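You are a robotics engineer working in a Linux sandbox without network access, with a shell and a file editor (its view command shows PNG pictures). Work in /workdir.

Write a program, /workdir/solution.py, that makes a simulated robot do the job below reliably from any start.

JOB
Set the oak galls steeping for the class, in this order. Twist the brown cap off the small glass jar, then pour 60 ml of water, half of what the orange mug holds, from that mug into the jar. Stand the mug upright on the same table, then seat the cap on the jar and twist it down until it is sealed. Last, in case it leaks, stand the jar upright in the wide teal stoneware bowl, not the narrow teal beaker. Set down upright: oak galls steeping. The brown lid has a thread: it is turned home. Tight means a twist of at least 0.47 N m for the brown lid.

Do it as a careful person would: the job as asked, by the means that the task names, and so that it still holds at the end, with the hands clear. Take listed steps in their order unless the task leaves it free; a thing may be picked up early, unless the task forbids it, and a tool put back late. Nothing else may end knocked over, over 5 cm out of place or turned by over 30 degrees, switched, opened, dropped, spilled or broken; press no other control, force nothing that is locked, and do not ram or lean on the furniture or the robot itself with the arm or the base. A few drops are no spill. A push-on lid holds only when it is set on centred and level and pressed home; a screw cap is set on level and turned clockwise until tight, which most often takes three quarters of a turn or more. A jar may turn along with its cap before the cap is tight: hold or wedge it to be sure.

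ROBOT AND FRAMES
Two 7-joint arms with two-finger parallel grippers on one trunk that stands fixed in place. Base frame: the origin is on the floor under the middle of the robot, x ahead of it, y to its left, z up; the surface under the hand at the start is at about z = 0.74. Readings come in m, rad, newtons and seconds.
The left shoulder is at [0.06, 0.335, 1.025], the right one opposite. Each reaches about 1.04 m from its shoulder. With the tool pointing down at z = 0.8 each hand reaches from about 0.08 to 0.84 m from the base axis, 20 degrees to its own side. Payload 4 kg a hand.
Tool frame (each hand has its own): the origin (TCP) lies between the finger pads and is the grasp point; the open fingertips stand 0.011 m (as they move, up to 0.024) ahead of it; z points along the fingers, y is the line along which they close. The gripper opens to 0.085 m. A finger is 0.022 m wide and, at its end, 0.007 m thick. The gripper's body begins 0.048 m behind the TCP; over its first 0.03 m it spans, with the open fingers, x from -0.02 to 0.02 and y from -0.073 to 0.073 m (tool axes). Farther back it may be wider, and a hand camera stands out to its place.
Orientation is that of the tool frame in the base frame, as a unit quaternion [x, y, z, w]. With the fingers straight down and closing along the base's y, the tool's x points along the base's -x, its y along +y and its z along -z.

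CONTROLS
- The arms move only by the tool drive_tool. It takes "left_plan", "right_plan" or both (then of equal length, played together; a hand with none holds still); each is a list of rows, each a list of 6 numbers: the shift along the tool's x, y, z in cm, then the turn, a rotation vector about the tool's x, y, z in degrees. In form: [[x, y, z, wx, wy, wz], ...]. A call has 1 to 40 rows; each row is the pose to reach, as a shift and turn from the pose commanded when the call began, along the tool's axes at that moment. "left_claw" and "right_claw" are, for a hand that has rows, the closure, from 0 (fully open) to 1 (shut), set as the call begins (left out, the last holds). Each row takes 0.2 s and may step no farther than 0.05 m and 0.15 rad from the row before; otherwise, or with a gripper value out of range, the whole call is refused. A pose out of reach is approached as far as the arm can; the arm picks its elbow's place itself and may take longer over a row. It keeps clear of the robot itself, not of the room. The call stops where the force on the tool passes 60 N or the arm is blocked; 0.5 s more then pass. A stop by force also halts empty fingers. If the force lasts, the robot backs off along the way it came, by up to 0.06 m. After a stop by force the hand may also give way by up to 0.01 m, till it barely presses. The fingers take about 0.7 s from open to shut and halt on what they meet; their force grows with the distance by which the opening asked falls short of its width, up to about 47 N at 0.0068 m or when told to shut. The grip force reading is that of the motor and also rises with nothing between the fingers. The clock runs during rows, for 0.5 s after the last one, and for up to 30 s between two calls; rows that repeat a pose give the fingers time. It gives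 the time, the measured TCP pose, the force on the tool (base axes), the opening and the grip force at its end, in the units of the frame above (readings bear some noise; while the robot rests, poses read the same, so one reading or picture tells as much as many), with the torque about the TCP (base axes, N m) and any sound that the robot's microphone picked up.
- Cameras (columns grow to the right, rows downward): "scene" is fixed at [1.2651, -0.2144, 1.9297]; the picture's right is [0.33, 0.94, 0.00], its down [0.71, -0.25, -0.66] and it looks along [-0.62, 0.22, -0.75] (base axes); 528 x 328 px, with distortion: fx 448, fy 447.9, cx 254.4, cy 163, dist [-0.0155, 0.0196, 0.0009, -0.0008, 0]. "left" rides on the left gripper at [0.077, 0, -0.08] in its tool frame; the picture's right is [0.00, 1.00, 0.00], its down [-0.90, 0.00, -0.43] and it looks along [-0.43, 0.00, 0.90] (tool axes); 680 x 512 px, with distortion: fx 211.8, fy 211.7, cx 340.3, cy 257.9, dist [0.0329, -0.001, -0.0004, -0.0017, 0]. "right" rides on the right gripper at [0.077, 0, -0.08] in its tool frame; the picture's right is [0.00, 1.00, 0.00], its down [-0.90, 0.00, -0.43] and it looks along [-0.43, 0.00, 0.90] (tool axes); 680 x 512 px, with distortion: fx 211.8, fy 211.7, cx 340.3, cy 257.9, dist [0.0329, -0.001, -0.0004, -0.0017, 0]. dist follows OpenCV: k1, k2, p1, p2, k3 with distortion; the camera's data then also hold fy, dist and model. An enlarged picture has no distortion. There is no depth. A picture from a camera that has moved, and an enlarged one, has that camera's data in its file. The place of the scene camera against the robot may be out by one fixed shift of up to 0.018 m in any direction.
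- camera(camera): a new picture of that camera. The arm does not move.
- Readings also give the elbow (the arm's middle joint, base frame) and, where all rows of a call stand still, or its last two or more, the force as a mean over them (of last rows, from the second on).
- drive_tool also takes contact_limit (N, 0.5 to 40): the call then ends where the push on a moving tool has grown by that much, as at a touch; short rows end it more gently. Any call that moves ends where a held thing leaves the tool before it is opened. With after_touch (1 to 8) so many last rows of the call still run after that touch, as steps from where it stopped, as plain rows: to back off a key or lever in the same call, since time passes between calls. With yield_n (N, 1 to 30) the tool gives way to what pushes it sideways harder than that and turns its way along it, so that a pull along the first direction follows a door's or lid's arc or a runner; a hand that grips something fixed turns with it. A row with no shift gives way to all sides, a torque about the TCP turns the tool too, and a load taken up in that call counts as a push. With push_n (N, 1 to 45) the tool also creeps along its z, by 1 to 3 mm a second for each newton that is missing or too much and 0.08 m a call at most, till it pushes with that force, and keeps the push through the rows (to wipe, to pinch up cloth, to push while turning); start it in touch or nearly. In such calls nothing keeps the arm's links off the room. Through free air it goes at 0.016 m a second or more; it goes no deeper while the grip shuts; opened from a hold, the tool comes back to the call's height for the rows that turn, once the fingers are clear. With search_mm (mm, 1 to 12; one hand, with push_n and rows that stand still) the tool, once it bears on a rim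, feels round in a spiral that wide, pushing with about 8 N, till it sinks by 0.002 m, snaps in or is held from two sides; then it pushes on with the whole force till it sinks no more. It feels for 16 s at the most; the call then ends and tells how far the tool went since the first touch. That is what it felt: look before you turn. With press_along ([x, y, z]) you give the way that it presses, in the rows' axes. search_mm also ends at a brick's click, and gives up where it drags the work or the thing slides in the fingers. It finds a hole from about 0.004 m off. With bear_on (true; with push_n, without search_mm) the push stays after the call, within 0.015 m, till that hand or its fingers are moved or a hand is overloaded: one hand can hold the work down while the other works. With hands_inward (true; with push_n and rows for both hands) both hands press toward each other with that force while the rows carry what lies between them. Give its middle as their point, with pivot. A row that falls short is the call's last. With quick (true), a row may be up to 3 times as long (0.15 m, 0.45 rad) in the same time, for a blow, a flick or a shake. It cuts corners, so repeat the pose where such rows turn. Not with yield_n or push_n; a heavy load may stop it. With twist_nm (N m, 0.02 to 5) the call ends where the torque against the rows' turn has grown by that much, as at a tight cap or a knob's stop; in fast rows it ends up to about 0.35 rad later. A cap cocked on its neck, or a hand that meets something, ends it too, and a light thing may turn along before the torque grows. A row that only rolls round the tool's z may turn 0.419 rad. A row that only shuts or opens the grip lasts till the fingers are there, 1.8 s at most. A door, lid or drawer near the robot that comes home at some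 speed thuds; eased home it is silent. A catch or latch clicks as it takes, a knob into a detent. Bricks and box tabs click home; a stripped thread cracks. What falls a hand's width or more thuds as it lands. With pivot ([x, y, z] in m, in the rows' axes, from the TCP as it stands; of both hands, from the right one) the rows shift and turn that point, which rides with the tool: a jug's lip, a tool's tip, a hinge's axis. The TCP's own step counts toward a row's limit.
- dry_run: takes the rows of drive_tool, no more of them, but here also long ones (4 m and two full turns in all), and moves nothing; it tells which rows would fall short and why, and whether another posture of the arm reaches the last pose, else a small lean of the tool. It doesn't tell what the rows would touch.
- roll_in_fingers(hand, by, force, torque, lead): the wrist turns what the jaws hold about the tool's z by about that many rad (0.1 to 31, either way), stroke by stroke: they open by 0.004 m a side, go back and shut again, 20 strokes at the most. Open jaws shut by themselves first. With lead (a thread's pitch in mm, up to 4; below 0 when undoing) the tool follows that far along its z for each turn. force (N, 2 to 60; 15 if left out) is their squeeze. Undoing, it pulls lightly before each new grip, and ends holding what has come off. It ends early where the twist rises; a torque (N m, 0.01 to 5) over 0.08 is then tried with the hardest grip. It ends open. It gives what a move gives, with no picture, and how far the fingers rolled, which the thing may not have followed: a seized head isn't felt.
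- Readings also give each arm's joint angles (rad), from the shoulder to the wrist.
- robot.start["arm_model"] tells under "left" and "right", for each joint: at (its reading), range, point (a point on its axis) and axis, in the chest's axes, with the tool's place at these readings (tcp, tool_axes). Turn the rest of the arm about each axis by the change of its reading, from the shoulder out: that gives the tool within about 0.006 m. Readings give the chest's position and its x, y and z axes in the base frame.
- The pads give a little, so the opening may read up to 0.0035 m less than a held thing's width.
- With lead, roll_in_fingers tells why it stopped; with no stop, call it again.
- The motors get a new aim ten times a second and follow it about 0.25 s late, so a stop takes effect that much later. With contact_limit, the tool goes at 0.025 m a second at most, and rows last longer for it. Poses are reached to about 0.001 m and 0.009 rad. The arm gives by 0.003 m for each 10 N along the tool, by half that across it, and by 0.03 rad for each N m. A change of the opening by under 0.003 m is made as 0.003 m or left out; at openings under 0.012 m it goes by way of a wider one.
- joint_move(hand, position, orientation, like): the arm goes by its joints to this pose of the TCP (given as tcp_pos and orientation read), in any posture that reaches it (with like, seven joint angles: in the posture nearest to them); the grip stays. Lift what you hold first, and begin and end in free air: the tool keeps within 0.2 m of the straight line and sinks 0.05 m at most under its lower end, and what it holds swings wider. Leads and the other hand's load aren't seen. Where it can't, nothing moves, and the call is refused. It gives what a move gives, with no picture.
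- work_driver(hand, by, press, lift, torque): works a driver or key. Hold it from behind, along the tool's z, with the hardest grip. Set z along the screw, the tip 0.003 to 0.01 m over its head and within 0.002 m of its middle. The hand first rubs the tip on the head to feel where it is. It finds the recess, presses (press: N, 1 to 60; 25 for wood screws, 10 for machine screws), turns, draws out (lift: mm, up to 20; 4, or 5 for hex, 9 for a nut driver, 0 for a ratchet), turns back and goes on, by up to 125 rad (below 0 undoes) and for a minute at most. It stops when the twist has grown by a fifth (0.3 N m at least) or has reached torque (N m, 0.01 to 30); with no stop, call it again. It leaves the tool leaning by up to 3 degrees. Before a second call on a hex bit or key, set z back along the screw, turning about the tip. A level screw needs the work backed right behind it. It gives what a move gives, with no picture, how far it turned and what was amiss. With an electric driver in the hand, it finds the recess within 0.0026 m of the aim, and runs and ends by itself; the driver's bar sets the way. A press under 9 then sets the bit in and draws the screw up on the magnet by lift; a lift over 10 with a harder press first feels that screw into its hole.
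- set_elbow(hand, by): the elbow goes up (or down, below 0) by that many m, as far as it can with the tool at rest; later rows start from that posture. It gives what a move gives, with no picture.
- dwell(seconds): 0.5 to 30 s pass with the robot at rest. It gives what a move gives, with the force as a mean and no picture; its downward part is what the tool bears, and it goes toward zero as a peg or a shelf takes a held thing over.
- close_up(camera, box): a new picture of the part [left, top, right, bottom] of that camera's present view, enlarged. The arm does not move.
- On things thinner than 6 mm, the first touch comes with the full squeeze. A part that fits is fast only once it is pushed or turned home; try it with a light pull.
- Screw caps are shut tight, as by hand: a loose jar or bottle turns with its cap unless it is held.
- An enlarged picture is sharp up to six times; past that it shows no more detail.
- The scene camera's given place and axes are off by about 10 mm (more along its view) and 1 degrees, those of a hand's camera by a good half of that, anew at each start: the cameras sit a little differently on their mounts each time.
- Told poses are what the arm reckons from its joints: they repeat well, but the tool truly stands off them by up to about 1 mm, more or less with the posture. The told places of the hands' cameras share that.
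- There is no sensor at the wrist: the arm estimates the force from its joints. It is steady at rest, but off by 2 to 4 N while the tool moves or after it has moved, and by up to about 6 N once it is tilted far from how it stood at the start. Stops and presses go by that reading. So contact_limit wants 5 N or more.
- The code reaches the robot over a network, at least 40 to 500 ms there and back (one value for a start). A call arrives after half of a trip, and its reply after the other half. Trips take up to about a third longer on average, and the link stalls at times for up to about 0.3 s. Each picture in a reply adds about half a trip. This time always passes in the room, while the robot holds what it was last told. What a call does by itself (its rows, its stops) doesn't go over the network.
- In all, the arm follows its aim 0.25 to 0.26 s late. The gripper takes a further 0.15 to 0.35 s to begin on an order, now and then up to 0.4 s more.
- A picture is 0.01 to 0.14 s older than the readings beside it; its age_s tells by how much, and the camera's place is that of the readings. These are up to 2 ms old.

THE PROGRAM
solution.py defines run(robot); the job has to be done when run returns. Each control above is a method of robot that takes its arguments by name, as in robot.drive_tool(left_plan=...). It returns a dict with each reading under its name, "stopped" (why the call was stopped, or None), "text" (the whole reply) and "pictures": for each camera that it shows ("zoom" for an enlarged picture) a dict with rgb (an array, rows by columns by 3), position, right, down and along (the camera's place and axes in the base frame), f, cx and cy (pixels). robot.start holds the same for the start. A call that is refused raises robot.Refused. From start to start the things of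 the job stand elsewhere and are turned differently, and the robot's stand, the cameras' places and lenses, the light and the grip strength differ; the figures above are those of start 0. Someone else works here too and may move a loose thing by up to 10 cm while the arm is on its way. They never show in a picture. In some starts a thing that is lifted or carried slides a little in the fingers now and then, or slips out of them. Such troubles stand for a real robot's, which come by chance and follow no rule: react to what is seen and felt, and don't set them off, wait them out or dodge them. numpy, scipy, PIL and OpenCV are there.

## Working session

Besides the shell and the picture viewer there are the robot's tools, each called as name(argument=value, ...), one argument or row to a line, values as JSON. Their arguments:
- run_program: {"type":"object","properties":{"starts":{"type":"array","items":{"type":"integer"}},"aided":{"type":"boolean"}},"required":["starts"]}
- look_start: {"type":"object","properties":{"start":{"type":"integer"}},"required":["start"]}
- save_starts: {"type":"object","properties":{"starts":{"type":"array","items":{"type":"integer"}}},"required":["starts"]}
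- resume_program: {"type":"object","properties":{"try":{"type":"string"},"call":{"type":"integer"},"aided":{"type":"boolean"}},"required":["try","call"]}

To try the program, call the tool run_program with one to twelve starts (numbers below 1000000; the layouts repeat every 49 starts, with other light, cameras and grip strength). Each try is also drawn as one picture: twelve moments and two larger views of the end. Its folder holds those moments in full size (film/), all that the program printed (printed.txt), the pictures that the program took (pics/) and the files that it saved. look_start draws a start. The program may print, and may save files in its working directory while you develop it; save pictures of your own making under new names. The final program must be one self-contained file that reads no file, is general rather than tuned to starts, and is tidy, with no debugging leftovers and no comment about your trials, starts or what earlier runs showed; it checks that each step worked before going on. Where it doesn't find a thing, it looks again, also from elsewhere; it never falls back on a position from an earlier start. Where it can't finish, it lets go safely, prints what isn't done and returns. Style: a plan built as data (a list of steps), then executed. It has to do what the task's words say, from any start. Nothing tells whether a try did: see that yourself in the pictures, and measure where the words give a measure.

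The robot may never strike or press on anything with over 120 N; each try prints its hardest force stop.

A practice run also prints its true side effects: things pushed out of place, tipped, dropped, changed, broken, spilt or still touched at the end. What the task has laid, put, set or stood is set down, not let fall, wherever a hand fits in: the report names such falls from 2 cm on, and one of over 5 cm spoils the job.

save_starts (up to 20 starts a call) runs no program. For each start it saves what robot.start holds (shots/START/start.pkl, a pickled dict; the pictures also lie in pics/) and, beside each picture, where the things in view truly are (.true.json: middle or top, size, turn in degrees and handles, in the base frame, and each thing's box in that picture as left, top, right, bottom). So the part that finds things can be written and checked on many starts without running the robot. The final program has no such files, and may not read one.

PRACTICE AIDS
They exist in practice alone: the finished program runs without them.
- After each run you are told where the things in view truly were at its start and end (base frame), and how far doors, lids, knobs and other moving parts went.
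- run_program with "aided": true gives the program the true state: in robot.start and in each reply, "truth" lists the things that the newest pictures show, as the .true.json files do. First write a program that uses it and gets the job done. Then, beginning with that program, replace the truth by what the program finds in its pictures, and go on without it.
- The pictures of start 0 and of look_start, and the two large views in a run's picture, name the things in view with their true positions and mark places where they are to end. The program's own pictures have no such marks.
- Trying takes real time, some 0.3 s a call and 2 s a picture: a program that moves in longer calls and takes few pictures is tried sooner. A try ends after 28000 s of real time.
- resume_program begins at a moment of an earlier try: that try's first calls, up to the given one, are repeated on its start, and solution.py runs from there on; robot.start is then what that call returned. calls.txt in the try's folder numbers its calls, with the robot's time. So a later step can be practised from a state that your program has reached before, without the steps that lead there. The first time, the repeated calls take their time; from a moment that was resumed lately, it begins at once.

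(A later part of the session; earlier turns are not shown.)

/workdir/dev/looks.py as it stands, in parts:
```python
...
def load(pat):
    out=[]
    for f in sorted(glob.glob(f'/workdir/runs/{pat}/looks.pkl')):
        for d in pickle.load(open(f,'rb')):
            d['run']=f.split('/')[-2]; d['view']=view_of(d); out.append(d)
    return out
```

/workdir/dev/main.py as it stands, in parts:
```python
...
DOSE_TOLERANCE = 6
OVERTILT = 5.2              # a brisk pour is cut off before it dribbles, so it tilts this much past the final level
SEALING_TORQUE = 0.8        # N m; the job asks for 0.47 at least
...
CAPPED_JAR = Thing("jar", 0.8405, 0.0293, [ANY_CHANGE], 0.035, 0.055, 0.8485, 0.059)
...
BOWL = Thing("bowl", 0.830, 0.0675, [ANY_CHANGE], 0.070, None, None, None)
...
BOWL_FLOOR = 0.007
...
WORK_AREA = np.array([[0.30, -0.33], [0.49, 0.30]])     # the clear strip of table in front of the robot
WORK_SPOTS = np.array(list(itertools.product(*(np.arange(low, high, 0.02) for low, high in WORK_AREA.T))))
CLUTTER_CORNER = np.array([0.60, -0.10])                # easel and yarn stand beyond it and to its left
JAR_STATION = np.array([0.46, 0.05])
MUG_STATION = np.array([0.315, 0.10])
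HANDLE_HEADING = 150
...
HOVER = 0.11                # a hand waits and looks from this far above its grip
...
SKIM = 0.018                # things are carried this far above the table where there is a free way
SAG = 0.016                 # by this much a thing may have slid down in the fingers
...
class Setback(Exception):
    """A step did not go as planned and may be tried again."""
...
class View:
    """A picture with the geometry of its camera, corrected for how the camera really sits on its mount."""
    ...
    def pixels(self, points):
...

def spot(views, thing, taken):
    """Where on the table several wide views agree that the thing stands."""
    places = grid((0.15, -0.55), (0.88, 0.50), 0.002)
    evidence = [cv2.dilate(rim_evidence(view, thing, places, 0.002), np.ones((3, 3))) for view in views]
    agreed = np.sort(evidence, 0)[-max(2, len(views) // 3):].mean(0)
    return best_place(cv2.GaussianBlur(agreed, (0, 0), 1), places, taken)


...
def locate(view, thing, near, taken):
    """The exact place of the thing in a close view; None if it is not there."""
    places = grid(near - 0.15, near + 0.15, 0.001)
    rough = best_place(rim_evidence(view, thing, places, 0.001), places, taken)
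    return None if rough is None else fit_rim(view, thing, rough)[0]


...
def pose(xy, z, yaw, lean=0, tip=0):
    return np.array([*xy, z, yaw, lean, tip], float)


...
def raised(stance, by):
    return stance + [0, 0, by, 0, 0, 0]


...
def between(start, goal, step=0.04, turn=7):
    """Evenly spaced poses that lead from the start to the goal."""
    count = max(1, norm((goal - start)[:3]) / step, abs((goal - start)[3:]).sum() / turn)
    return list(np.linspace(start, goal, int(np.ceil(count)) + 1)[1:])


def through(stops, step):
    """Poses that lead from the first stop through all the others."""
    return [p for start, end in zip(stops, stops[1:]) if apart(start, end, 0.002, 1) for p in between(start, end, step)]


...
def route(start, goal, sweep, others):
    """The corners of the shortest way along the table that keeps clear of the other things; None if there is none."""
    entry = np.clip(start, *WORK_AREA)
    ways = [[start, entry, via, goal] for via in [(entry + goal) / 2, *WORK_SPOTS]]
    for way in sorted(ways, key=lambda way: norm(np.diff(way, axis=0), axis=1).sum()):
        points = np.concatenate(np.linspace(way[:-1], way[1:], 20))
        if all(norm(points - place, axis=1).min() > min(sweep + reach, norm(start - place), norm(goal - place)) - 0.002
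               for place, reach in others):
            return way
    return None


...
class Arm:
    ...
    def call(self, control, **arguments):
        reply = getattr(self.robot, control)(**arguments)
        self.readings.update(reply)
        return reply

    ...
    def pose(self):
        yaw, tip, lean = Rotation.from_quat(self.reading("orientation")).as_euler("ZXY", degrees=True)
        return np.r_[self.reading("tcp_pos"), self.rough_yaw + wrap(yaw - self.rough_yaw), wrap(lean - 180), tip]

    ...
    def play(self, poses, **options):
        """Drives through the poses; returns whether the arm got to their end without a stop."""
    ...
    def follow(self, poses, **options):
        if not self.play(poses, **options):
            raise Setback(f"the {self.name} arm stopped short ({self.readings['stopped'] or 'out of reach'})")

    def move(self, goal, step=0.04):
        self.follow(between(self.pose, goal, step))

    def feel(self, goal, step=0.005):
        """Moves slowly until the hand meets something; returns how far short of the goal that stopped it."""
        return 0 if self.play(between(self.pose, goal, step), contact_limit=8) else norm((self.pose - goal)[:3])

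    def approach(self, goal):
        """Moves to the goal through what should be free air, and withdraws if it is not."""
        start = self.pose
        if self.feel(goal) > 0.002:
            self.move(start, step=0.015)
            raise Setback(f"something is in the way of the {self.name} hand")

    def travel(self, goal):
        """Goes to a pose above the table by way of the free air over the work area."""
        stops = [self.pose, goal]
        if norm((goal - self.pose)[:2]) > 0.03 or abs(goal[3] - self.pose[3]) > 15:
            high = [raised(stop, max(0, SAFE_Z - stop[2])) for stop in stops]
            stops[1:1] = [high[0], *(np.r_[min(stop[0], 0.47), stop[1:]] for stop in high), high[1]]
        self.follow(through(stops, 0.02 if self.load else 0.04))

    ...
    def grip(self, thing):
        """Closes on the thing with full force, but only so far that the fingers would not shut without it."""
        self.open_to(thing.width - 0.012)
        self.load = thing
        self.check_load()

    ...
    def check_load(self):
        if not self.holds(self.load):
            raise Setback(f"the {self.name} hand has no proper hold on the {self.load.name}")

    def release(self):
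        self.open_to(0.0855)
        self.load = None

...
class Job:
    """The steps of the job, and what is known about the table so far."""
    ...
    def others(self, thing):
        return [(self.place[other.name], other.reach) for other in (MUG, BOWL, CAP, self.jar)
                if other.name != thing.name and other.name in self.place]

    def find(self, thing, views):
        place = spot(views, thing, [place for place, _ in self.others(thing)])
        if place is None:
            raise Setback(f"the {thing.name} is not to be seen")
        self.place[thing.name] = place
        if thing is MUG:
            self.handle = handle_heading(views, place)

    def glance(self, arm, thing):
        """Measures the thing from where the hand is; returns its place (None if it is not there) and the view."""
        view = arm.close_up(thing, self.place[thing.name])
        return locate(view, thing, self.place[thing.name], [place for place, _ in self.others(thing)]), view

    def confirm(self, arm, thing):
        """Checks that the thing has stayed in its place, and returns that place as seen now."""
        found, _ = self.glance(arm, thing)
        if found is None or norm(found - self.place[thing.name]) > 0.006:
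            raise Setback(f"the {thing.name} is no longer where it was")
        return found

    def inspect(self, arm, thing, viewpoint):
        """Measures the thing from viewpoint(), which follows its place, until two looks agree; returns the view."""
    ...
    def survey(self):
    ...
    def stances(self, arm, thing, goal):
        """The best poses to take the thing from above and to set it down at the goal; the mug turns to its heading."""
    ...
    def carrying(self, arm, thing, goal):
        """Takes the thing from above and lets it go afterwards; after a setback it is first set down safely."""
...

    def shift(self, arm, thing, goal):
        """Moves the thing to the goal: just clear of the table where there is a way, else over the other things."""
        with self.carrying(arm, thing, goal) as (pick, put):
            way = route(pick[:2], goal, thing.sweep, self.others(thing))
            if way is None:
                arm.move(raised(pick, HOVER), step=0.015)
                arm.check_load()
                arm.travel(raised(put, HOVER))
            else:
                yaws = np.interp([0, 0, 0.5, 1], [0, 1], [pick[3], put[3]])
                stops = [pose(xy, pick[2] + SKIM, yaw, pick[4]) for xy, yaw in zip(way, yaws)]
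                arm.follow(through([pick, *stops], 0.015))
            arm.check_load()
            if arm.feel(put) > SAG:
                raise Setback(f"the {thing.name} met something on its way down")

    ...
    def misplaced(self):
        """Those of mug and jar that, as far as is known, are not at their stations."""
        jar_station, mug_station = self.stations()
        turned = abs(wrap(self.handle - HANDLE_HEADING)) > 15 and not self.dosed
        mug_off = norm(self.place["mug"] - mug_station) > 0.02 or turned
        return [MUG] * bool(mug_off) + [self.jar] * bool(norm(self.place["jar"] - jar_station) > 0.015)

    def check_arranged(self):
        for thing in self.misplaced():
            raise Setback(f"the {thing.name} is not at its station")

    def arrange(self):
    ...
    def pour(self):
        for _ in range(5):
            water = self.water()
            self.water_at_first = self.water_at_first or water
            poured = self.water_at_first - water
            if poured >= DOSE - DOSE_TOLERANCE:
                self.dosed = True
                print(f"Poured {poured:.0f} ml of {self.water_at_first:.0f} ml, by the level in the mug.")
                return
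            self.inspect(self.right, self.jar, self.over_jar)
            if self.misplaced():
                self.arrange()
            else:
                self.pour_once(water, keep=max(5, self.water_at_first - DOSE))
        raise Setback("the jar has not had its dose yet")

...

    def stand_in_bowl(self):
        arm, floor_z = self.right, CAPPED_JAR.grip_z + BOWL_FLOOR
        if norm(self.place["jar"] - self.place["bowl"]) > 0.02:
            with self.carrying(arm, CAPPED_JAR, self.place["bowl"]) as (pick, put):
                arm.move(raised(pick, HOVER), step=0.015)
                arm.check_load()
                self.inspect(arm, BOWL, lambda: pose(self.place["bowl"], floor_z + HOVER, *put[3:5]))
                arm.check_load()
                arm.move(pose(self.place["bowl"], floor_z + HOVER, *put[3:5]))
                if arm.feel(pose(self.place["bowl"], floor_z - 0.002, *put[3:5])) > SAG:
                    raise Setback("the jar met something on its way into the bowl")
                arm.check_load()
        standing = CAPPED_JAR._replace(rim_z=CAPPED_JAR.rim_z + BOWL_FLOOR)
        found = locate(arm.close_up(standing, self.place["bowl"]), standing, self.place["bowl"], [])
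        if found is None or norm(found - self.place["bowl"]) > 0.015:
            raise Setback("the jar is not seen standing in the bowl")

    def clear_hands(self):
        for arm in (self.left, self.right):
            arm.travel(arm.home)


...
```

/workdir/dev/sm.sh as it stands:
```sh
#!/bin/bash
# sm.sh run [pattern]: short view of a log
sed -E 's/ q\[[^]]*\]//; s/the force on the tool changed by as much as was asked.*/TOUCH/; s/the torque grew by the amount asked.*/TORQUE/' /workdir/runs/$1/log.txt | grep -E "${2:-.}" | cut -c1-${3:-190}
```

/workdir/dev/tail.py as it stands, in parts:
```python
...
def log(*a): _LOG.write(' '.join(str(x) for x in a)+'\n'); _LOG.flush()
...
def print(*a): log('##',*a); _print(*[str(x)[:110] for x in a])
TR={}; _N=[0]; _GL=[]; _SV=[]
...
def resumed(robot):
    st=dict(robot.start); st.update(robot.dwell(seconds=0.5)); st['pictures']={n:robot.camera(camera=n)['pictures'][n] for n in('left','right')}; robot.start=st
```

View /workdir/runs/044_start27/film.png

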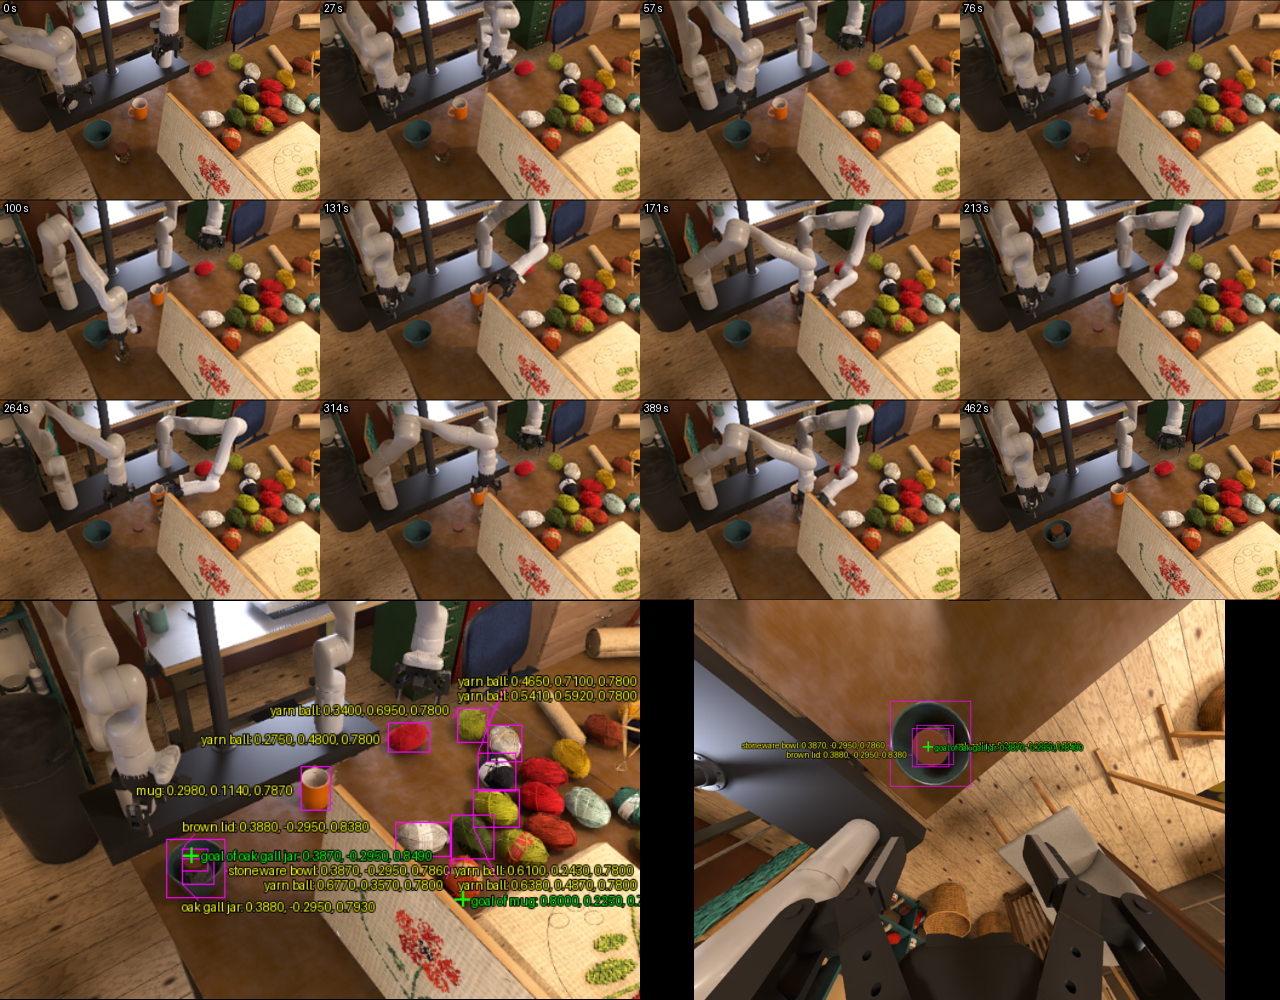

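```bash
cd /workdir; python3 - <<'E'
import json,glob,collections
names=collections.Counter(); rows=[]
for s in range(49):
    T={}
    for f in glob.glob(f'shots/{s}/pics/*.true.json'):
        for t in json.load(open(f))['things']:
            T[t['name']]=t
    for n in T: names[n]+=1
    tb=[(n,t['top'],t['size'],t['yaw']) for n,t in T.items() if 'top' in t]
    xs={n:t['centre'][:2] for n,t in T.items() if n in('mug','oak gall jar','stoneware bowl')}
    if s<49: print(s,tb,xs)
print(names)
E
```

```text
0 [('far class table', [0.85, 0.225, 0.74], [1.1, 1.23], 180.0)] {'oak gall jar': [0.309, -0.022], 'mug': [0.402, 0.128], 'stoneware bowl': [0.525, -0.185]}
1 [] {'oak gall jar': [0.649, -0.166], 'mug': [0.494, 0.066], 'stoneware bowl': [0.419, -0.152]}
2 [] {'oak gall jar': [0.389, -0.165], 'mug': [0.381, 0.256], 'stoneware bowl': [0.468, -0.372]}
3 [] {'oak gall jar': [0.258, -0.151], 'mug': [0.334, 0.161], 'stoneware bowl': [0.577, -0.302]}
4 [('far class table', [0.8, 0.225, 0.74], [1.1, 1.23], -180.0)] {'oak gall jar': [0.285, -0.022], 'mug': [0.4, 0.259], 'stoneware bowl': [0.659, -0.219]}
5 [('far class table', [0.8, 0.225, 0.74], [1.1, 1.23], -180.0)] {'oak gall jar': [0.499, -0.196], 'mug': [0.376, 0.201], 'stoneware bowl': [0.74, -0.266]}
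6 [] {'oak gall jar': [0.372, -0.067], 'mug': [0.353, 0.228], 'stoneware bowl': [0.383, -0.254]}
7 [] {'oak gall jar': [0.335, -0.104], 'mug': [0.282, 0.048], 'stoneware bowl': [0.675, -0.201]}
8 [('far class table', [0.8, 0.225, 0.74], [1.1, 1.23], 180.0)] {'oak gall jar': [0.341, 0.1], 'mug': [0.336, 0.244], 'stoneware bowl': [0.315, -0.315]}
9 [('far class table', [0.8, 0.175, 0.74], [1.1, 1.23], 180.0)] {'oak gall jar': [0.44, -0.204], 'mug': [0.336, -0.03], 'stoneware bowl': [0.528, -0.355]}
10 [] {'oak gall jar': [0.486, -0.125], 'mug': [0.36, 0.045], 'stoneware bowl': [0.434, -0.27]}
11 [('far class table', [0.85, 0.175, 0.74], [1.1, 1.23], 180.0)] {'oak gall jar': [0.394, -0.106], 'mug': [0.556, -0.044], 'stoneware bowl': [0.77, -0.408]}
12 [] {'oak gall jar': [0.558, -0.148], 'mug': [0.32, -0.009], 'stoneware bowl': [0.775, -0.264]}
13 [] {'oak gall jar': [0.488, -0.078], 'mug': [0.353, 0.095], 'stoneware bowl': [0.579, -0.353]}
14 [] {'oak gall jar': [0.431, -0.117], 'mug': [0.331, 0.215], 'stoneware bowl': [0.602, -0.295]}
15 [] {'oak gall jar': [0.471, -0.109], 'mug': [0.287, 0.079], 'stoneware bowl': [0.445, -0.27]}
16 [('far class table', [0.8, 0.225, 0.74], [1.1, 1.23], 180.0)] {'oak gall jar': [0.462, -0.283], 'mug': [0.491, 0.069], 'stoneware bowl': [0.738, -0.348]}
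17 [('far class table', [0.85, 0.225, 0.74], [1.1, 1.23], 180.0)] {'oak gall jar': [0.558, 0.094], 'mug': [0.448, 0.202], 'stoneware bowl': [0.425, -0.191]}
18 [] {'oak gall jar': [0.285, -0.039], 'mug': [0.436, 0.123], 'stoneware bowl': [0.402, -0.282]}
19 [] {'oak gall jar': [0.451, -0.093], 'mug': [0.304, 0.182], 'stoneware bowl': [0.705, -0.4]}
20 [] {'oak gall jar': [0.513, -0.114], 'mug': [0.318, -0.065], 'stoneware bowl': [0.476, -0.356]}
21 [] {'oak gall jar': [0.487, -0.124], 'mug': [0.328, 0.311], 'stoneware bowl': [0.337, -0.153]}
22 [] {'oak gall jar': [0.421, -0.302], 'mug': [0.491, 0.276], 'stoneware bowl': [0.517, -0.125]}
23 [] {'oak gall jar': [0.504, -0.08], 'mug': [0.459, 0.062], 'stoneware bowl': [0.695, -0.202]}
24 [('far class table', [0.8, 0.175, 0.74], [1.1, 1.23], 180.0)] {'oak gall jar': [0.446, 0.007], 'mug': [0.256, 0.116], 'stoneware bowl': [0.543, -0.383]}
25 [('far class table', [0.8, 0.225, 0.74], [1.1, 1.23], 180.0)] {'oak gall jar': [0.5, -0.132], 'mug': [0.388, 0.07], 'stoneware bowl': [0.72, -0.309]}
26 [('far class table', [0.8, 0.275, 0.74], [1.1, 1.23], 180.0)] {'oak gall jar': [0.343, -0.182], 'mug': [0.402, 0.018], 'stoneware bowl': [0.69, -0.294]}
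27 [('far class table', [0.8, 0.225, 0.74], [1.1, 1.23], -180.0)] {'oak gall jar': [0.542, -0.246], 'mug': [0.348, -0.053], 'stoneware bowl': [0.387, -0.295]}
28 [] {'oak gall jar': [0.389, 0.017], 'mug': [0.423, 0.325], 'stoneware bowl': [0.428, -0.202]}
29 [] {'oak gall jar': [0.511, -0.032], 'mug': [0.328, 0.231], 'stoneware bowl': [0.393, -0.241]}
30 [('far class table', [0.8, 0.225, 0.74], [1.1, 1.23], -180.0)] {'oak gall jar': [0.265, 0.041], 'mug': [0.367, 0.217], 'stoneware bowl': [0.311, -0.177]}
31 [('far class table', [0.85, 0.275, 0.74], [1.1, 1.23], 180.0)] {'oak gall jar': [0.663, -0.124], 'mug': [0.516, -0.029], 'stoneware bowl': [0.546, -0.283]}
32 [] {'oak gall jar': [0.339, 0.125], 'mug': [0.317, 0.0], 'stoneware bowl': [0.691, -0.281]}
33 [] {'oak gall jar': [0.26, -0.089], 'mug': [0.262, 0.077], 'stoneware bowl': [0.56, -0.288]}
34 [] {'oak gall jar': [0.332, -0.076], 'mug': [0.3, 0.214], 'stoneware bowl': [0.66, -0.254]}
35 [('far class table', [0.8, 0.225, 0.74], [1.1, 1.23], 180.0)] {'oak gall jar': [0.385, -0.086], 'mug': [0.323, 0.149], 'stoneware bowl': [0.678, -0.222]}
36 [('far class table', [0.8, 0.225, 0.74], [1.1, 1.23], 180.0)] {'oak gall jar': [0.334, -0.189], 'mug': [0.348, 0.096], 'stoneware bowl': [0.743, -0.255]}
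37 [('far class table', [0.8, 0.275, 0.74], [1.1, 1.23], -180.0)] {'oak gall jar': [0.282, 0.137], 'mug': [0.391, 0.265], 'stoneware bowl': [0.319, -0.311]}
38 [] {'oak gall jar': [0.571, 0.04], 'mug': [0.347, -0.106], 'stoneware bowl': [0.548, -0.354]}
39 [] {'oak gall jar': [0.477, -0.152], 'mug': [0.335, 0.054], 'stoneware bowl': [0.429, -0.318]}
40 [] {'oak gall jar': [0.374, 0.133], 'mug': [0.449, 0.278], 'stoneware bowl': [0.381, -0.357]}
41 [] {'oak gall jar': [0.526, -0.06], 'mug': [0.336, 0.049], 'stoneware bowl': [0.476, -0.25]}
42 [] {'oak gall jar': [0.483, 0.115], 'mug': [0.287, 0.305], 'stoneware bowl': [0.49, -0.28]}
43 [] {'oak gall jar': [0.255, -0.171], 'mug': [0.435, 0.225], 'stoneware bowl': [0.625, -0.38]}
44 [] {'oak gall jar': [0.332, -0.065], 'mug': [0.315, 0.242], 'stoneware bowl': [0.34, -0.403]}
45 [('far class table', [0.8, 0.275, 0.74], [1.1, 1.23], 180.0)] {'oak gall jar': [0.353, 0.137], 'mug': [0.455, 0.264], 'stoneware bowl': [0.344, -0.086]}
46 [('far class table', [0.8, 0.175, 0.74], [1.1, 1.23], 180.0)] {'oak gall jar': [0.579, -0.238], 'mug': [0.332, -0.018], 'stoneware bowl': [0.539, -0.386]}
47 [('far class table', [0.8, 0.175, 0.74], [1.1, 1.23], 180.0)] {'oak gall jar': [0.535, -0.084], 'mug': [0.339, 0.089], 'stoneware bowl': [0.34, -0.328]}
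48 [] {'oak gall jar': [0.535, -0.066], 'mug': [0.508, 0.353], 'stoneware bowl': [0.338, -0.147]}
Counter({'oak gall jar': 49, 'mug': 49, 'stoneware bowl': 49, 'brown lid': 49, 'yarn ball': 35, 'far class table': 20})
```

View /workdir/start0/pics/000_right.png

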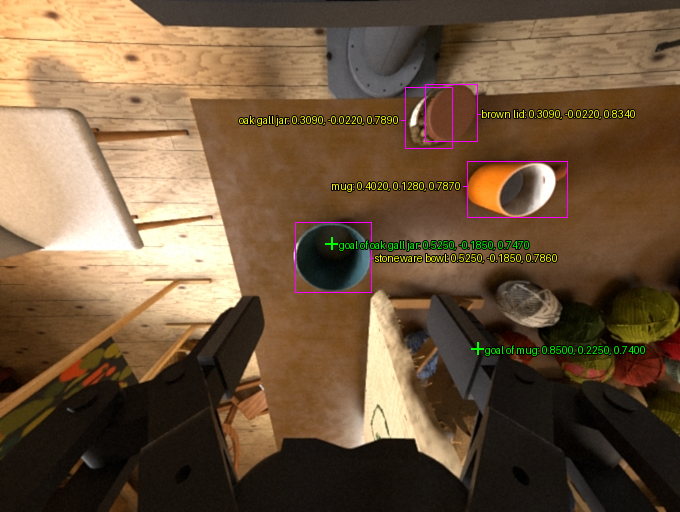

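```bash
cd /workdir; cat > dev/ez.py <<'E'
import sys,pickle,cv2,numpy as np
sys.path.insert(0,'dev')
from main import *
run=sys.argv[1]
S=pickle.load(open(f'runs/{run}/survey.pkl','rb'))
ims=[]
for s in S[:2]:
    for q in s['pics']:
        q=dict(q); q['rgb']=cv2.imdecode(q['rgb'],1); v=View(q,s['cal']); im=np.ascontiguousarray(q['rgb'][...,::-1])
        for (x,y,c) in [(0.60,-0.05,(0,255,0)),(0.60,0.05,(0,255,255)),(0.485,0.05,(255,0,255))]:
            P=v.pixels(np.array([[x,y,z] for z in np.arange(0.74,1.15,0.05)]))
            for p in P: cv2.circle(im,tuple(int(a) for a in p),2,c,-1)
        for x in (0.20,0.25,0.30):
            P=v.pixels(np.array([[x,y,0.74] for y in np.arange(-0.4,0.5,0.05)]))
            for p in P: cv2.circle(im,tuple(int(a) for a in p),1,(255,255,0),-1)
        ims.append(im)
sel=[ims[i] for i in (0,1,2,5,6,7)]
cv2.imwrite('dev/m.png',np.vstack([np.hstack(sel[:3]),np.hstack(sel[3:])]))
E
python3 dev/ez.py 044_start26
```

```text
(no output)
```

View /workdir/dev/m.png

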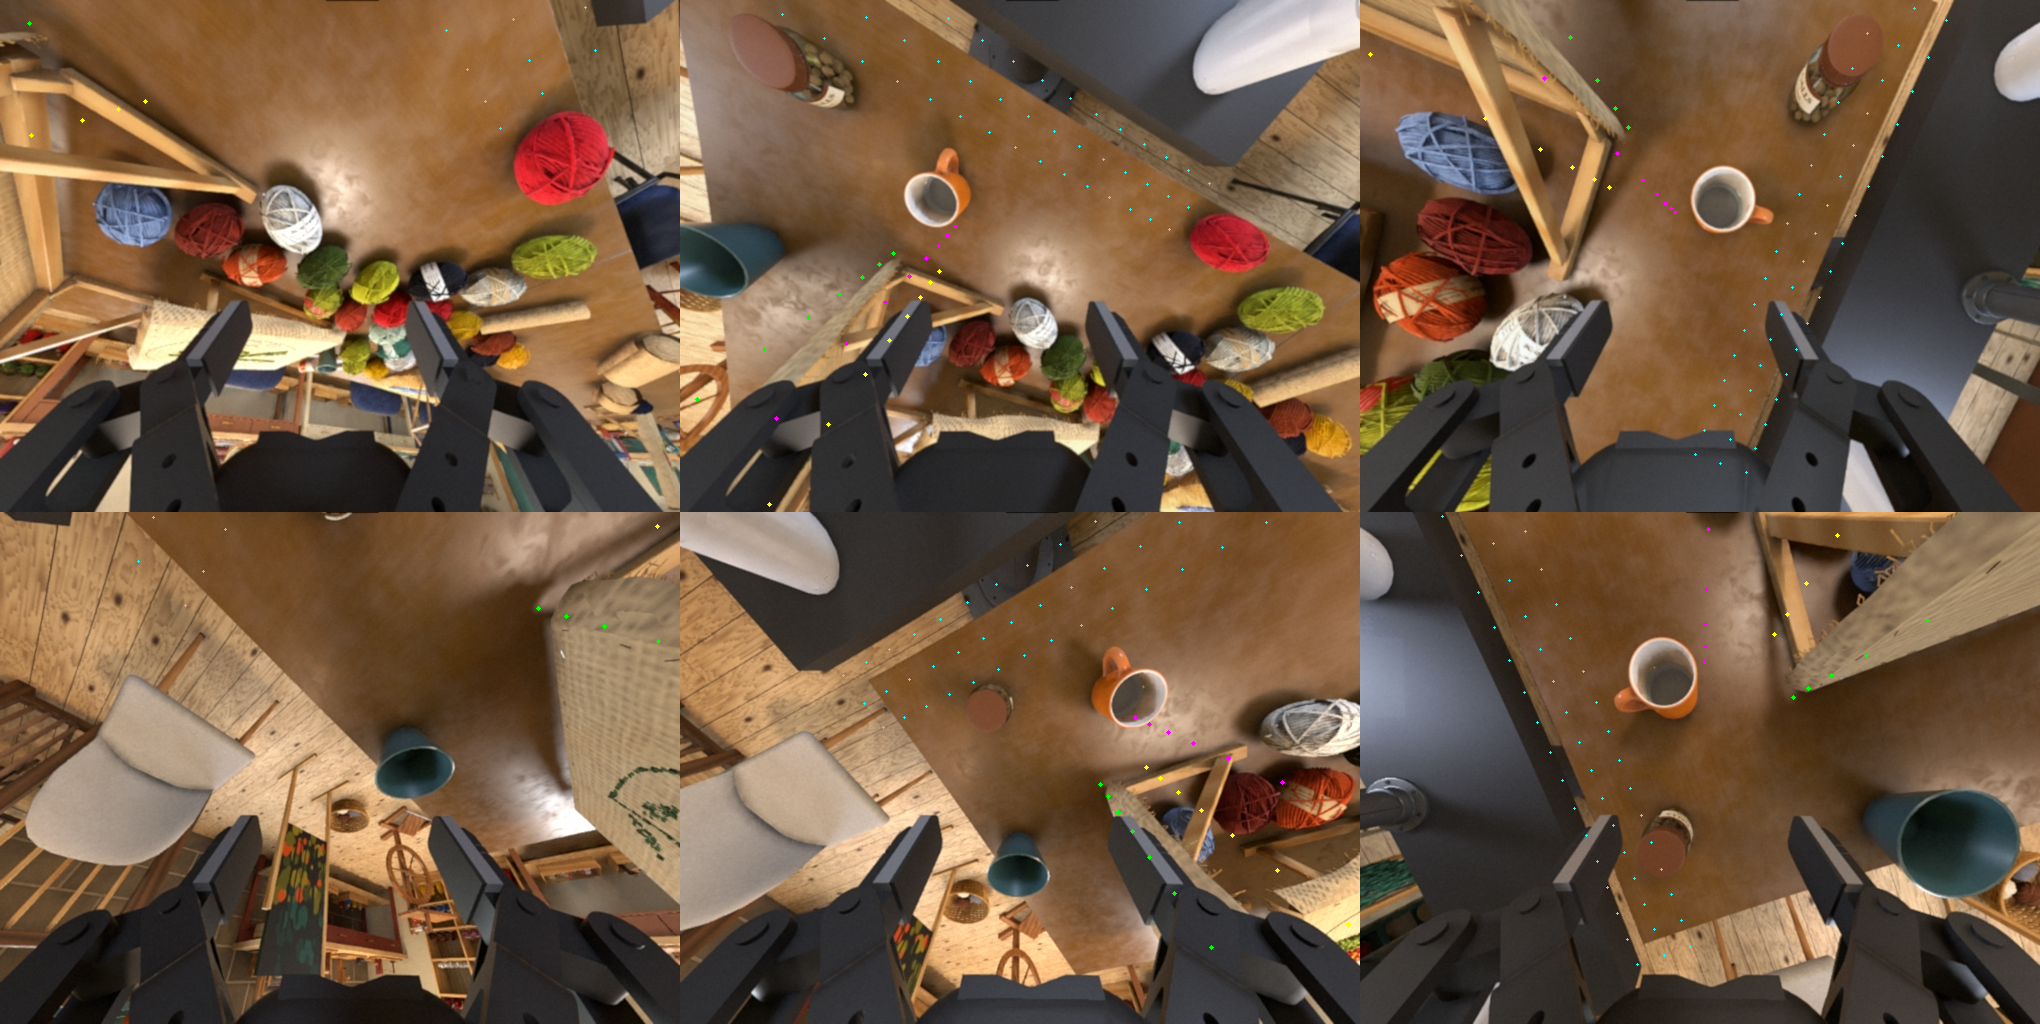

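```bash
cd /workdir; cat > dev/xg.py <<'E'

def _run(robot):
    resumed(robot); job=Job(robot); arm=job.right; arm.rough_yaw=-120
    p=arm.pose; pick=pose(p[:2],P['z'],p[3])
    arm.approach(pick)
    T=CAPPED_JAR._replace(width=P['w'])
    try: arm.grip(T)
    except Setback as e: print(e)
    for k in range(P['n']):
        ok=arm.play(between(arm.pose,raised(arm.pose,0.11/P['n']),0.015))
        arm.call('camera',camera='right'); log(TR['oak gall jar']['centre'],TR['oak gall jar']['tilt'])
        if not ok: break
    arm.call('dwell',seconds=3)
    arm.call('camera',camera='right'); log(TR['oak gall jar']['centre'],TR['oak gall jar']['tilt'])
    if ok: arm.feel(pick)
    arm.release(); arm.move(raised(pick,0.12))
E
(cat dev/main.py dev/tail.py dev/xg.py; echo "P=dict(z=0.812,w=0.069,n=1)") > solution.py
```

```text
(no output)
```

resume_program(
  try="044_start6",
  call=176,
  aided=true,
)

```text
start 6: the program ran to its end; ended at 437 s after 11 calls; force stops 0; side effects: none; picture: runs/045_start6/film.png
truly, at the start (base frame, m): oak gall jar middle [0.372, -0.067, 0.789], turned -70.0 degrees; mug middle [0.353, 0.228, 0.787], turned -167.0 degrees; stoneware bowl middle [0.383, -0.254, 0.786], turned 12.0 degrees; brown lid middle [0.372, -0.067, 0.834], turned -70.0 degrees
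truly, at the end (base frame, m): oak gall jar middle [0.465, 0.047, 0.789], turned -74.0 degrees; mug middle [0.301, 0.11, 0.787], turned 145.0 degrees; stoneware bowl middle [0.383, -0.254, 0.786], turned 12.0 degrees; brown lid middle [0.465, 0.047, 0.834], turned 162.0 degrees; yarn ball middle [0.61, 0.343, 0.78], turned -120.0 degrees; yarn ball middle [0.772, 0.13, 0.78], turned -180.0 degrees; yarn ball middle [0.729, 0.236, 0.78], turned 160.0 degrees; yarn ball middle [0.275, 0.58, 0.78], turned -100.0 degrees; yarn ball middle [0.677, 0.457, 0.78], turned 160.0 degrees; yarn ball middle [0.638, 0.587, 0.78], turned -180.0 degrees; poppy picture frame middle [0.893, 0.135, 0.952], turned -180.0 degrees; yarn ball middle [0.762, 0.341, 0.78], turned 130.0 degrees
```

```bash
cd /workdir; dev/sm.sh 045_start6 . 240; ls runs/045_start6/pics
```

```text
4 t427 {'right_plan': 30, 'contact_limit': 8} [0.4603, 0.0492, 0.8117] y-119.9 l0.1 t-0.1 F[0.6, 0.4, 1.6] Mz-0.08 w0.0853 
5 t429 {'right_plan': 2, 'right_claw': 0.33} [0.4602, 0.049, 0.8118] y-119.9 l0.1 t-0.1 F[0.3, 0.4, 2.1] Mz-0.08 w0.0681 
6 t430 {'right_plan': 8} [0.4603, 0.049, 0.8706] y-119.9 l0.0 t-0.3 F[0.6, 0.1, -2.2] Mz-0.17 w0.0588 stopped in row 5 (right hand): the held thing left the tool; the commanded pose is now the measured one
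[0.463, 0.05, 0.808] 3
[0.463, 0.049, 0.808] 3
10 t436 {'right_plan': 2, 'right_claw': 0.0} [0.4605, 0.0485, 0.8707] y-119.9 l0.0 t-0.3 F[0.4, 0.3, 0.2] Mz-0.24 w0.0853 
11 t437 {'right_plan': 2} [0.4609, 0.0485, 0.932] y-119.9 l0.0 t-0.3 F[0.2, 0.7, -0.1] Mz-0.04 w0.0853 
218_left.json
218_left.png
219_right.json
219_right.png
223_right.json
223_right.png
225_right.json
225_right.png
```

resume_program(
  try="044_start27",
  call=177,
  aided=true,
)

```text
start 27: the program ran to its end; ended at 443 s after 11 calls; force stops 0; side effects: gall jar tipped; picture: runs/046_start27/film.png
truly, at the start (base frame, m): oak gall jar middle [0.542, -0.246, 0.789], turned -32.0 degrees; mug middle [0.348, -0.053, 0.787], turned -95.0 degrees; far class table top [0.8, 0.225, 0.74], turned -180.0 degrees; stoneware bowl middle [0.387, -0.295, 0.786], turned -161.0 degrees; brown lid middle [0.542, -0.246, 0.834], turned -32.0 degrees; yarn ball middle [0.61, 0.243, 0.78], turned -120.0 degrees
truly, at the end (base frame, m): oak gall jar middle [0.409, 0.086, 0.794], turned -40.0 degrees; mug middle [0.297, 0.114, 0.787], turned 149.0 degrees; far class table top [0.8, 0.225, 0.74], turned -180.0 degrees; stoneware bowl middle [0.387, -0.295, 0.786], turned -161.0 degrees; brown lid middle [0.378, 0.106, 0.818], turned -142.0 degrees; yarn ball middle [0.61, 0.243, 0.78], turned -120.0 degrees; yarn ball middle [0.275, 0.48, 0.78], turned -100.0 degrees; yarn ball middle [0.729, 0.136, 0.78], turned 160.0 degrees; yarn ball middle [0.772, 0.03, 0.78], turned -180.0 degrees; yarn ball middle [0.638, 0.487, 0.78], turned -180.0 degrees; yarn ball middle [0.541, 0.592, 0.78], turned 160.0 degrees; yarn ball middle [0.677, 0.357, 0.78], turned 160.0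 degrees; yarn ball middle [0.762, 0.241, 0.78], turned 130.0 degrees; yarn ball middle [0.34, 0.695, 0.78], turned 135.0 degrees; yarn ball middle [0.465, 0.71, 0.78], turned 145.0 degrees
```

```bash
cd /workdir; dev/sm.sh 046_start27 . 240; ls runs/046_start27/pics runs/046_start27/film
```

```text
4 t433 {'right_plan': 30, 'contact_limit': 8} [0.457, 0.0514, 0.8115] y-120.2 l0.1 t-0.2 F[-0.5, -0.2, -1.3] Mz0.2 w0.0851 
5 t435 {'right_plan': 2, 'right_claw': 0.33} [0.4564, 0.0517, 0.8126] y-120.2 l0.1 t-0.4 F[-2.4, 0.5, 0.4] Mz0.17 w0.0692 
6 t437 {'right_plan': 8} [0.4564, 0.0522, 0.9226] y-119.7 l-0.3 t-0.0 F[-0.2, -1.0, -1.2] Mz0.14 w0.0571 stopped in row 8 (right hand): the held thing left the tool; the commanded pose is now the measured one
[0.409, 0.085, 0.794] 57
[0.409, 0.086, 0.794] 57
10 t442 {'right_plan': 2, 'right_claw': 0.0} [0.4566, 0.0521, 0.9222] y-119.8 l-0.3 t-0.0 F[0.4, -1.2, -1.3] Mz0.1 w0.0851 
11 t443 {'right_plan': 1} [0.4564, 0.0519, 0.9324] y-119.8 l0.3 t0.0 F[0.2, -2.1, 0.4] Mz0.08 w0.0851 
runs/046_start27/film:
00_0s.png
01_27s.png
02_49s.png
03_76s.png
04_100s.png
05_131s.png
06_161s.png
07_201s.png
08_250s.png
09_314s.png
10_368s.png
11_443s.png

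runs/046_start27/pics:
217_zoom.json
217_zoom.png
219_left.json
219_left.png
220_right.json
220_right.png
225_right.json
225_right.png
227_right.json
227_right.png
```

View /workdir/runs/046_start27/film.png

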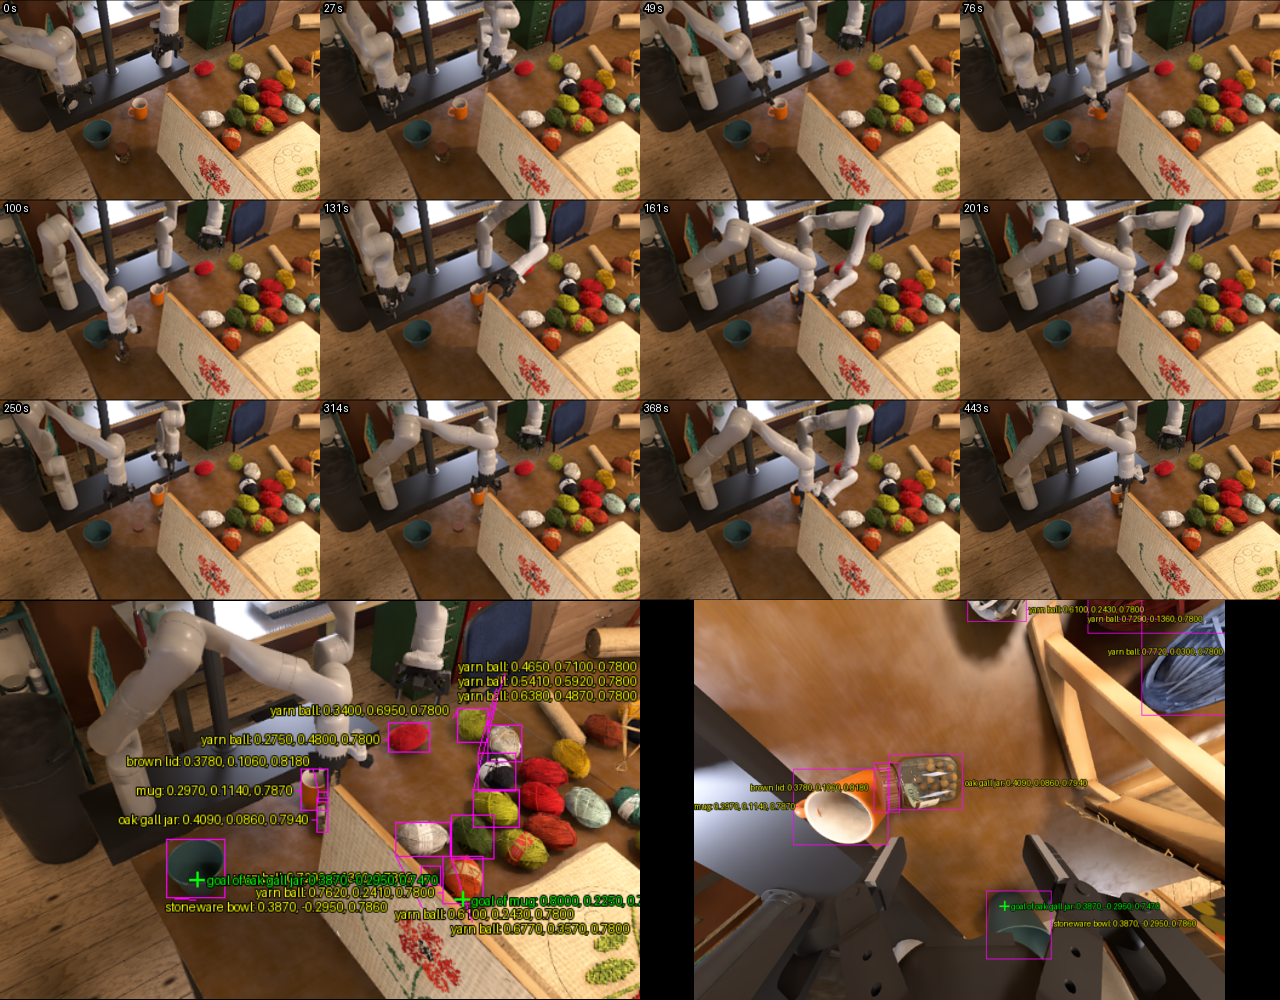

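```bash
cd /workdir; for f in runs/*/log.txt; do grep -H "^[0-9].*left the tool" $f | sed -E 's/ q\[[^]]*\]//; s/the held thing.*//; s/runs.//; s/.log.txt//; s/F\[[^]]*\]//' | cut -c1-170; done; ls -d runs/04[0-4]* | wc -l;  ls -d runs/03* | tr '\n' ' '
```

```text
013_start2:4 t 71.9 g 47.6 up z 0.9061 slide 0.106 0.0666 0.0 stopped in row 10 (left hand): 
043_start4:95 t218 {'right_plan': 23} [0.3194, -0.2594, 0.8944] y-40.1 l0.1 t0.1  Mz-0.09 w0.0472 stopped in row 22 (right hand): 
044_start27:180 t434 {'right_plan': 8} [0.4552, 0.0518, 0.9586] y-119.7 l0.1 t0.2  Mz0.0 w0.0473 stopped in row 8 (right hand): 
044_start32:30 t83 {'right_plan': 12} [0.3696, 0.1053, 0.8659] y-119.7 l0.1 t-0.2  Mz0.0 w0.0473 stopped in row 5 (right hand): 
044_start32:38 t96 {'right_plan': 12} [0.3782, 0.1005, 0.8672] y-120.0 l0.1 t0.1  Mz-0.02 w0.0473 stopped in row 6 (right hand): 
044_start37:283 t623 {'right_plan': 8} [0.4566, 0.049, 0.907] y-120.1 l0.2 t0.1  Mz-0.06 w0.0473 stopped in row 5 (right hand): 
044_start6:179 t427 {'right_plan': 8} [0.4597, 0.0482, 0.9077] y-120.3 l0.1 t0.1  Mz-0.22 w0.0473 stopped in row 5 (right hand): 
045_start6:6 t430 {'right_plan': 8} [0.4603, 0.049, 0.8706] y-119.9 l0.0 t-0.3  Mz-0.17 w0.0588 stopped in row 5 (right hand): 
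046_start27:6 t437 {'right_plan': 8} [0.4564, 0.0522, 0.9226] y-119.7 l-0.3 t-0.0  Mz0.14 w0.0571 stopped in row 8 (right hand): 
21
runs/030_start0 runs/030_start14 runs/031_start1 runs/031_start10 runs/031_start2 runs/031_start28 runs/031_start45 runs/031_start6 runs/032_start1 runs/033_start1 runs/034_start1 runs/035_start1 runs/036_start1 runs/037_start1 runs/038_start1 runs/039_start1 
```

```bash
cd /workdir; cp dev/main.py dev/main_v3.py; python3 - <<'E'
p='dev/main.py'; s=open(p).read()
def rep(a,b,n=1):
    global s
    assert s.count(a)==n,(a,s.count(a)); s=s.replace(a,b)
rep("OVERTILT = 5.2 ","OVERTILT = 4.8 ")
rep("JAR_STATION = np.array([0.46, 0.05])\nMUG_STATION = np.array([0.315, 0.10])","JAR_STATION = np.array([0.477, 0.05])\nMUG_STATION = np.array([0.335, 0.10])")
rep("def spot(views, thing, taken):","def locate_roughly(views, thing, taken):")
rep("place = spot(views, thing, [place for place, _ in self.others(thing)])","place = locate_roughly(views, thing, self.taken(thing))")
rep("""    def find(self, thing, views):""",'''    def taken(self, thing):
        """The places of the other things, apart from one that the thing shares, as the jar does with the bowl."""
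        own = self.place.get(thing.name, np.inf)
        return [place for place, _ in self.others(thing) if norm(place - own) > 0.04]

    def find(self, thing, views):''')
rep("locate(view, thing, self.place[thing.name], [place for place, _ in self.others(thing)]), view","locate(view, thing, self.place[thing.name], self.taken(thing)), view")
rep('''    """The corners of the shortest way along the table that keeps clear of the other things; None if there is none."""
    entry = np.clip(start, *WORK_AREA)
    ways = [[start, entry, via, goal] for via in [(entry + goal) / 2, *WORK_SPOTS]]
''','''    """The corners of the shortest way along the table that keeps clear of the other things, if there is one."""
    way_in, way_out = np.clip([start, goal], *WORK_AREA)
    ways = [[start, way_in, via, way_out, goal] for via in [(way_in + way_out) / 2, *WORK_SPOTS]]
''')
rep('''            return way
    return None
''','''            return way
    return []
''')
rep('''    def shift(self, arm, thing, goal):
        """Moves the thing to the goal: just clear of the table where there is a way, else over the other things."""
        with self.carrying(arm, thing, goal) as (pick, put):
            way = route(pick[:2], goal, thing.sweep, self.others(thing))
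            if way is None:
                arm.move(raised(pick, HOVER), step=0.015)
                arm.check_load()
                arm.travel(raised(put, HOVER))
            else:
                yaws = np.interp([0, 0, 0.5, 1], [0, 1], [pick[3], put[3]])
                stops = [pose(xy, pick[2] + SKIM, yaw, pick[4]) for xy, yaw in zip(way, yaws)]
                arm.follow(through([pick, *stops], 0.015))
            arm.check_load()
''','''    def low_way(self, thing, pick, put):
        """Poses that carry the thing just clear of the table; none if there is no free way."""
        corners = route(pick[:2], put[:2], thing.sweep, self.others(thing))
        yaws = pick[3] + (put[3] - pick[3]) * np.array([0, 0, 0.5, 1, 1])
        return through([pick, *(pose(xy, pick[2] + SKIM, yaw, pick[4]) for xy, yaw in zip(corners, yaws))], 0.015)

    def shift(self, arm, thing, goal):
        """Moves the thing to the goal: just clear of the table where there is a way, else over the other things."""
        with self.carrying(arm, thing, goal) as (pick, put):
            way = self.low_way(thing, pick, put)
            if way:
                arm.follow(way)
            else:
                arm.move(raised(pick, HOVER), step=0.015)
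                arm.check_load()
                arm.travel(raised(put, HOVER))
            arm.check_load()
''')
rep('''        for thing in self.misplaced():
            raise Setback(f"the {thing.name} is not at its station")
''','''        if self.misplaced():
            raise Setback(f"the {self.misplaced()[0].name} is not at its station")
''')
a=s.index("    def stand_in_bowl(self):"); b=s.index("    def clear_hands(self):")
s=s[:a]+'''    def stand_in_bowl(self):
        """Carries the jar low up to the bowl, lifts it over the rim and lowers it until it stands."""
        arm, jar, floor_z = self.right, CAPPED_JAR, CAPPED_JAR.grip_z + BOWL_FLOOR
        self.inspect(arm, BOWL, lambda: raised(self.stances(arm, jar, self.place["bowl"])[1], HOVER))
        with self.carrying(arm, jar, self.place["bowl"]) as (pick, put):
            way = self.low_way(jar, pick, put)
            arm.follow(list(itertools.takewhile(lambda p: norm((p - put)[:2]) > BOWL.reach + jar.sweep, way)))
            arm.move(raised(arm.pose, floor_z + HOVER - arm.pose[2]), step=0.015)
            arm.check_load()
            arm.travel(raised(put, BOWL_FLOOR + HOVER))
            self.confirm(arm, BOWL)
            if arm.feel(raised(put, BOWL_FLOOR - 0.002)) > SAG:
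                raise Setback("the jar met something on its way into the bowl")
            arm.check_load()
        self.confirm(arm, jar._replace(rim_z=jar.rim_z + BOWL_FLOOR))

'''+s[b:]
open(p,'w').write(s)
E
grep -n "floor_z" dev/main.py
```

```text
889:        arm, jar, floor_z = self.right, CAPPED_JAR, CAPPED_JAR.grip_z + BOWL_FLOOR
894:            arm.move(raised(arm.pose, floor_z + HOVER - arm.pose[2]), step=0.015)
```

```bash
cd /workdir; python3 - <<'E'
p='dev/main.py'; s=open(p).read()
a=s.index("    def stand_in_bowl(self):"); b=s.index("    def clear_hands(self):")
s=s[:a]+'''    def stand_in_bowl(self):
        """Carries the jar low up to the bowl, lifts it over the rim and lowers it until it stands."""
        arm, jar, lift = self.right, CAPPED_JAR, BOWL_FLOOR + HOVER
        self.inspect(arm, BOWL, lambda: raised(self.stances(arm, jar, self.place["bowl"])[1], lift))
        with self.carrying(arm, jar, self.place["bowl"]) as (pick, put):
            way = self.low_way(jar, pick, put)
            arm.follow(list(itertools.takewhile(lambda p: norm((p - put)[:2]) > BOWL.reach + jar.sweep, way)))
            arm.follow(through([arm.pose, raised(arm.pose, put[2] + lift - arm.pose[2]), raised(put, lift)], 0.02))
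            arm.check_load()
            if arm.feel(raised(put, BOWL_FLOOR - 0.002)) > SAG:
                raise Setback("the jar met something on its way into the bowl")
            arm.check_load()
        self.confirm(arm, BOWL)
        self.confirm(arm, jar._replace(rim_z=jar.rim_z + BOWL_FLOOR))

'''+s[b:]
open(p,'w').write(s)
E
cat dev/main.py dev/tail.py > solution.py; python3 -c "import ast;ast.parse(open('solution.py').read())"
```

```text
(no output)
```

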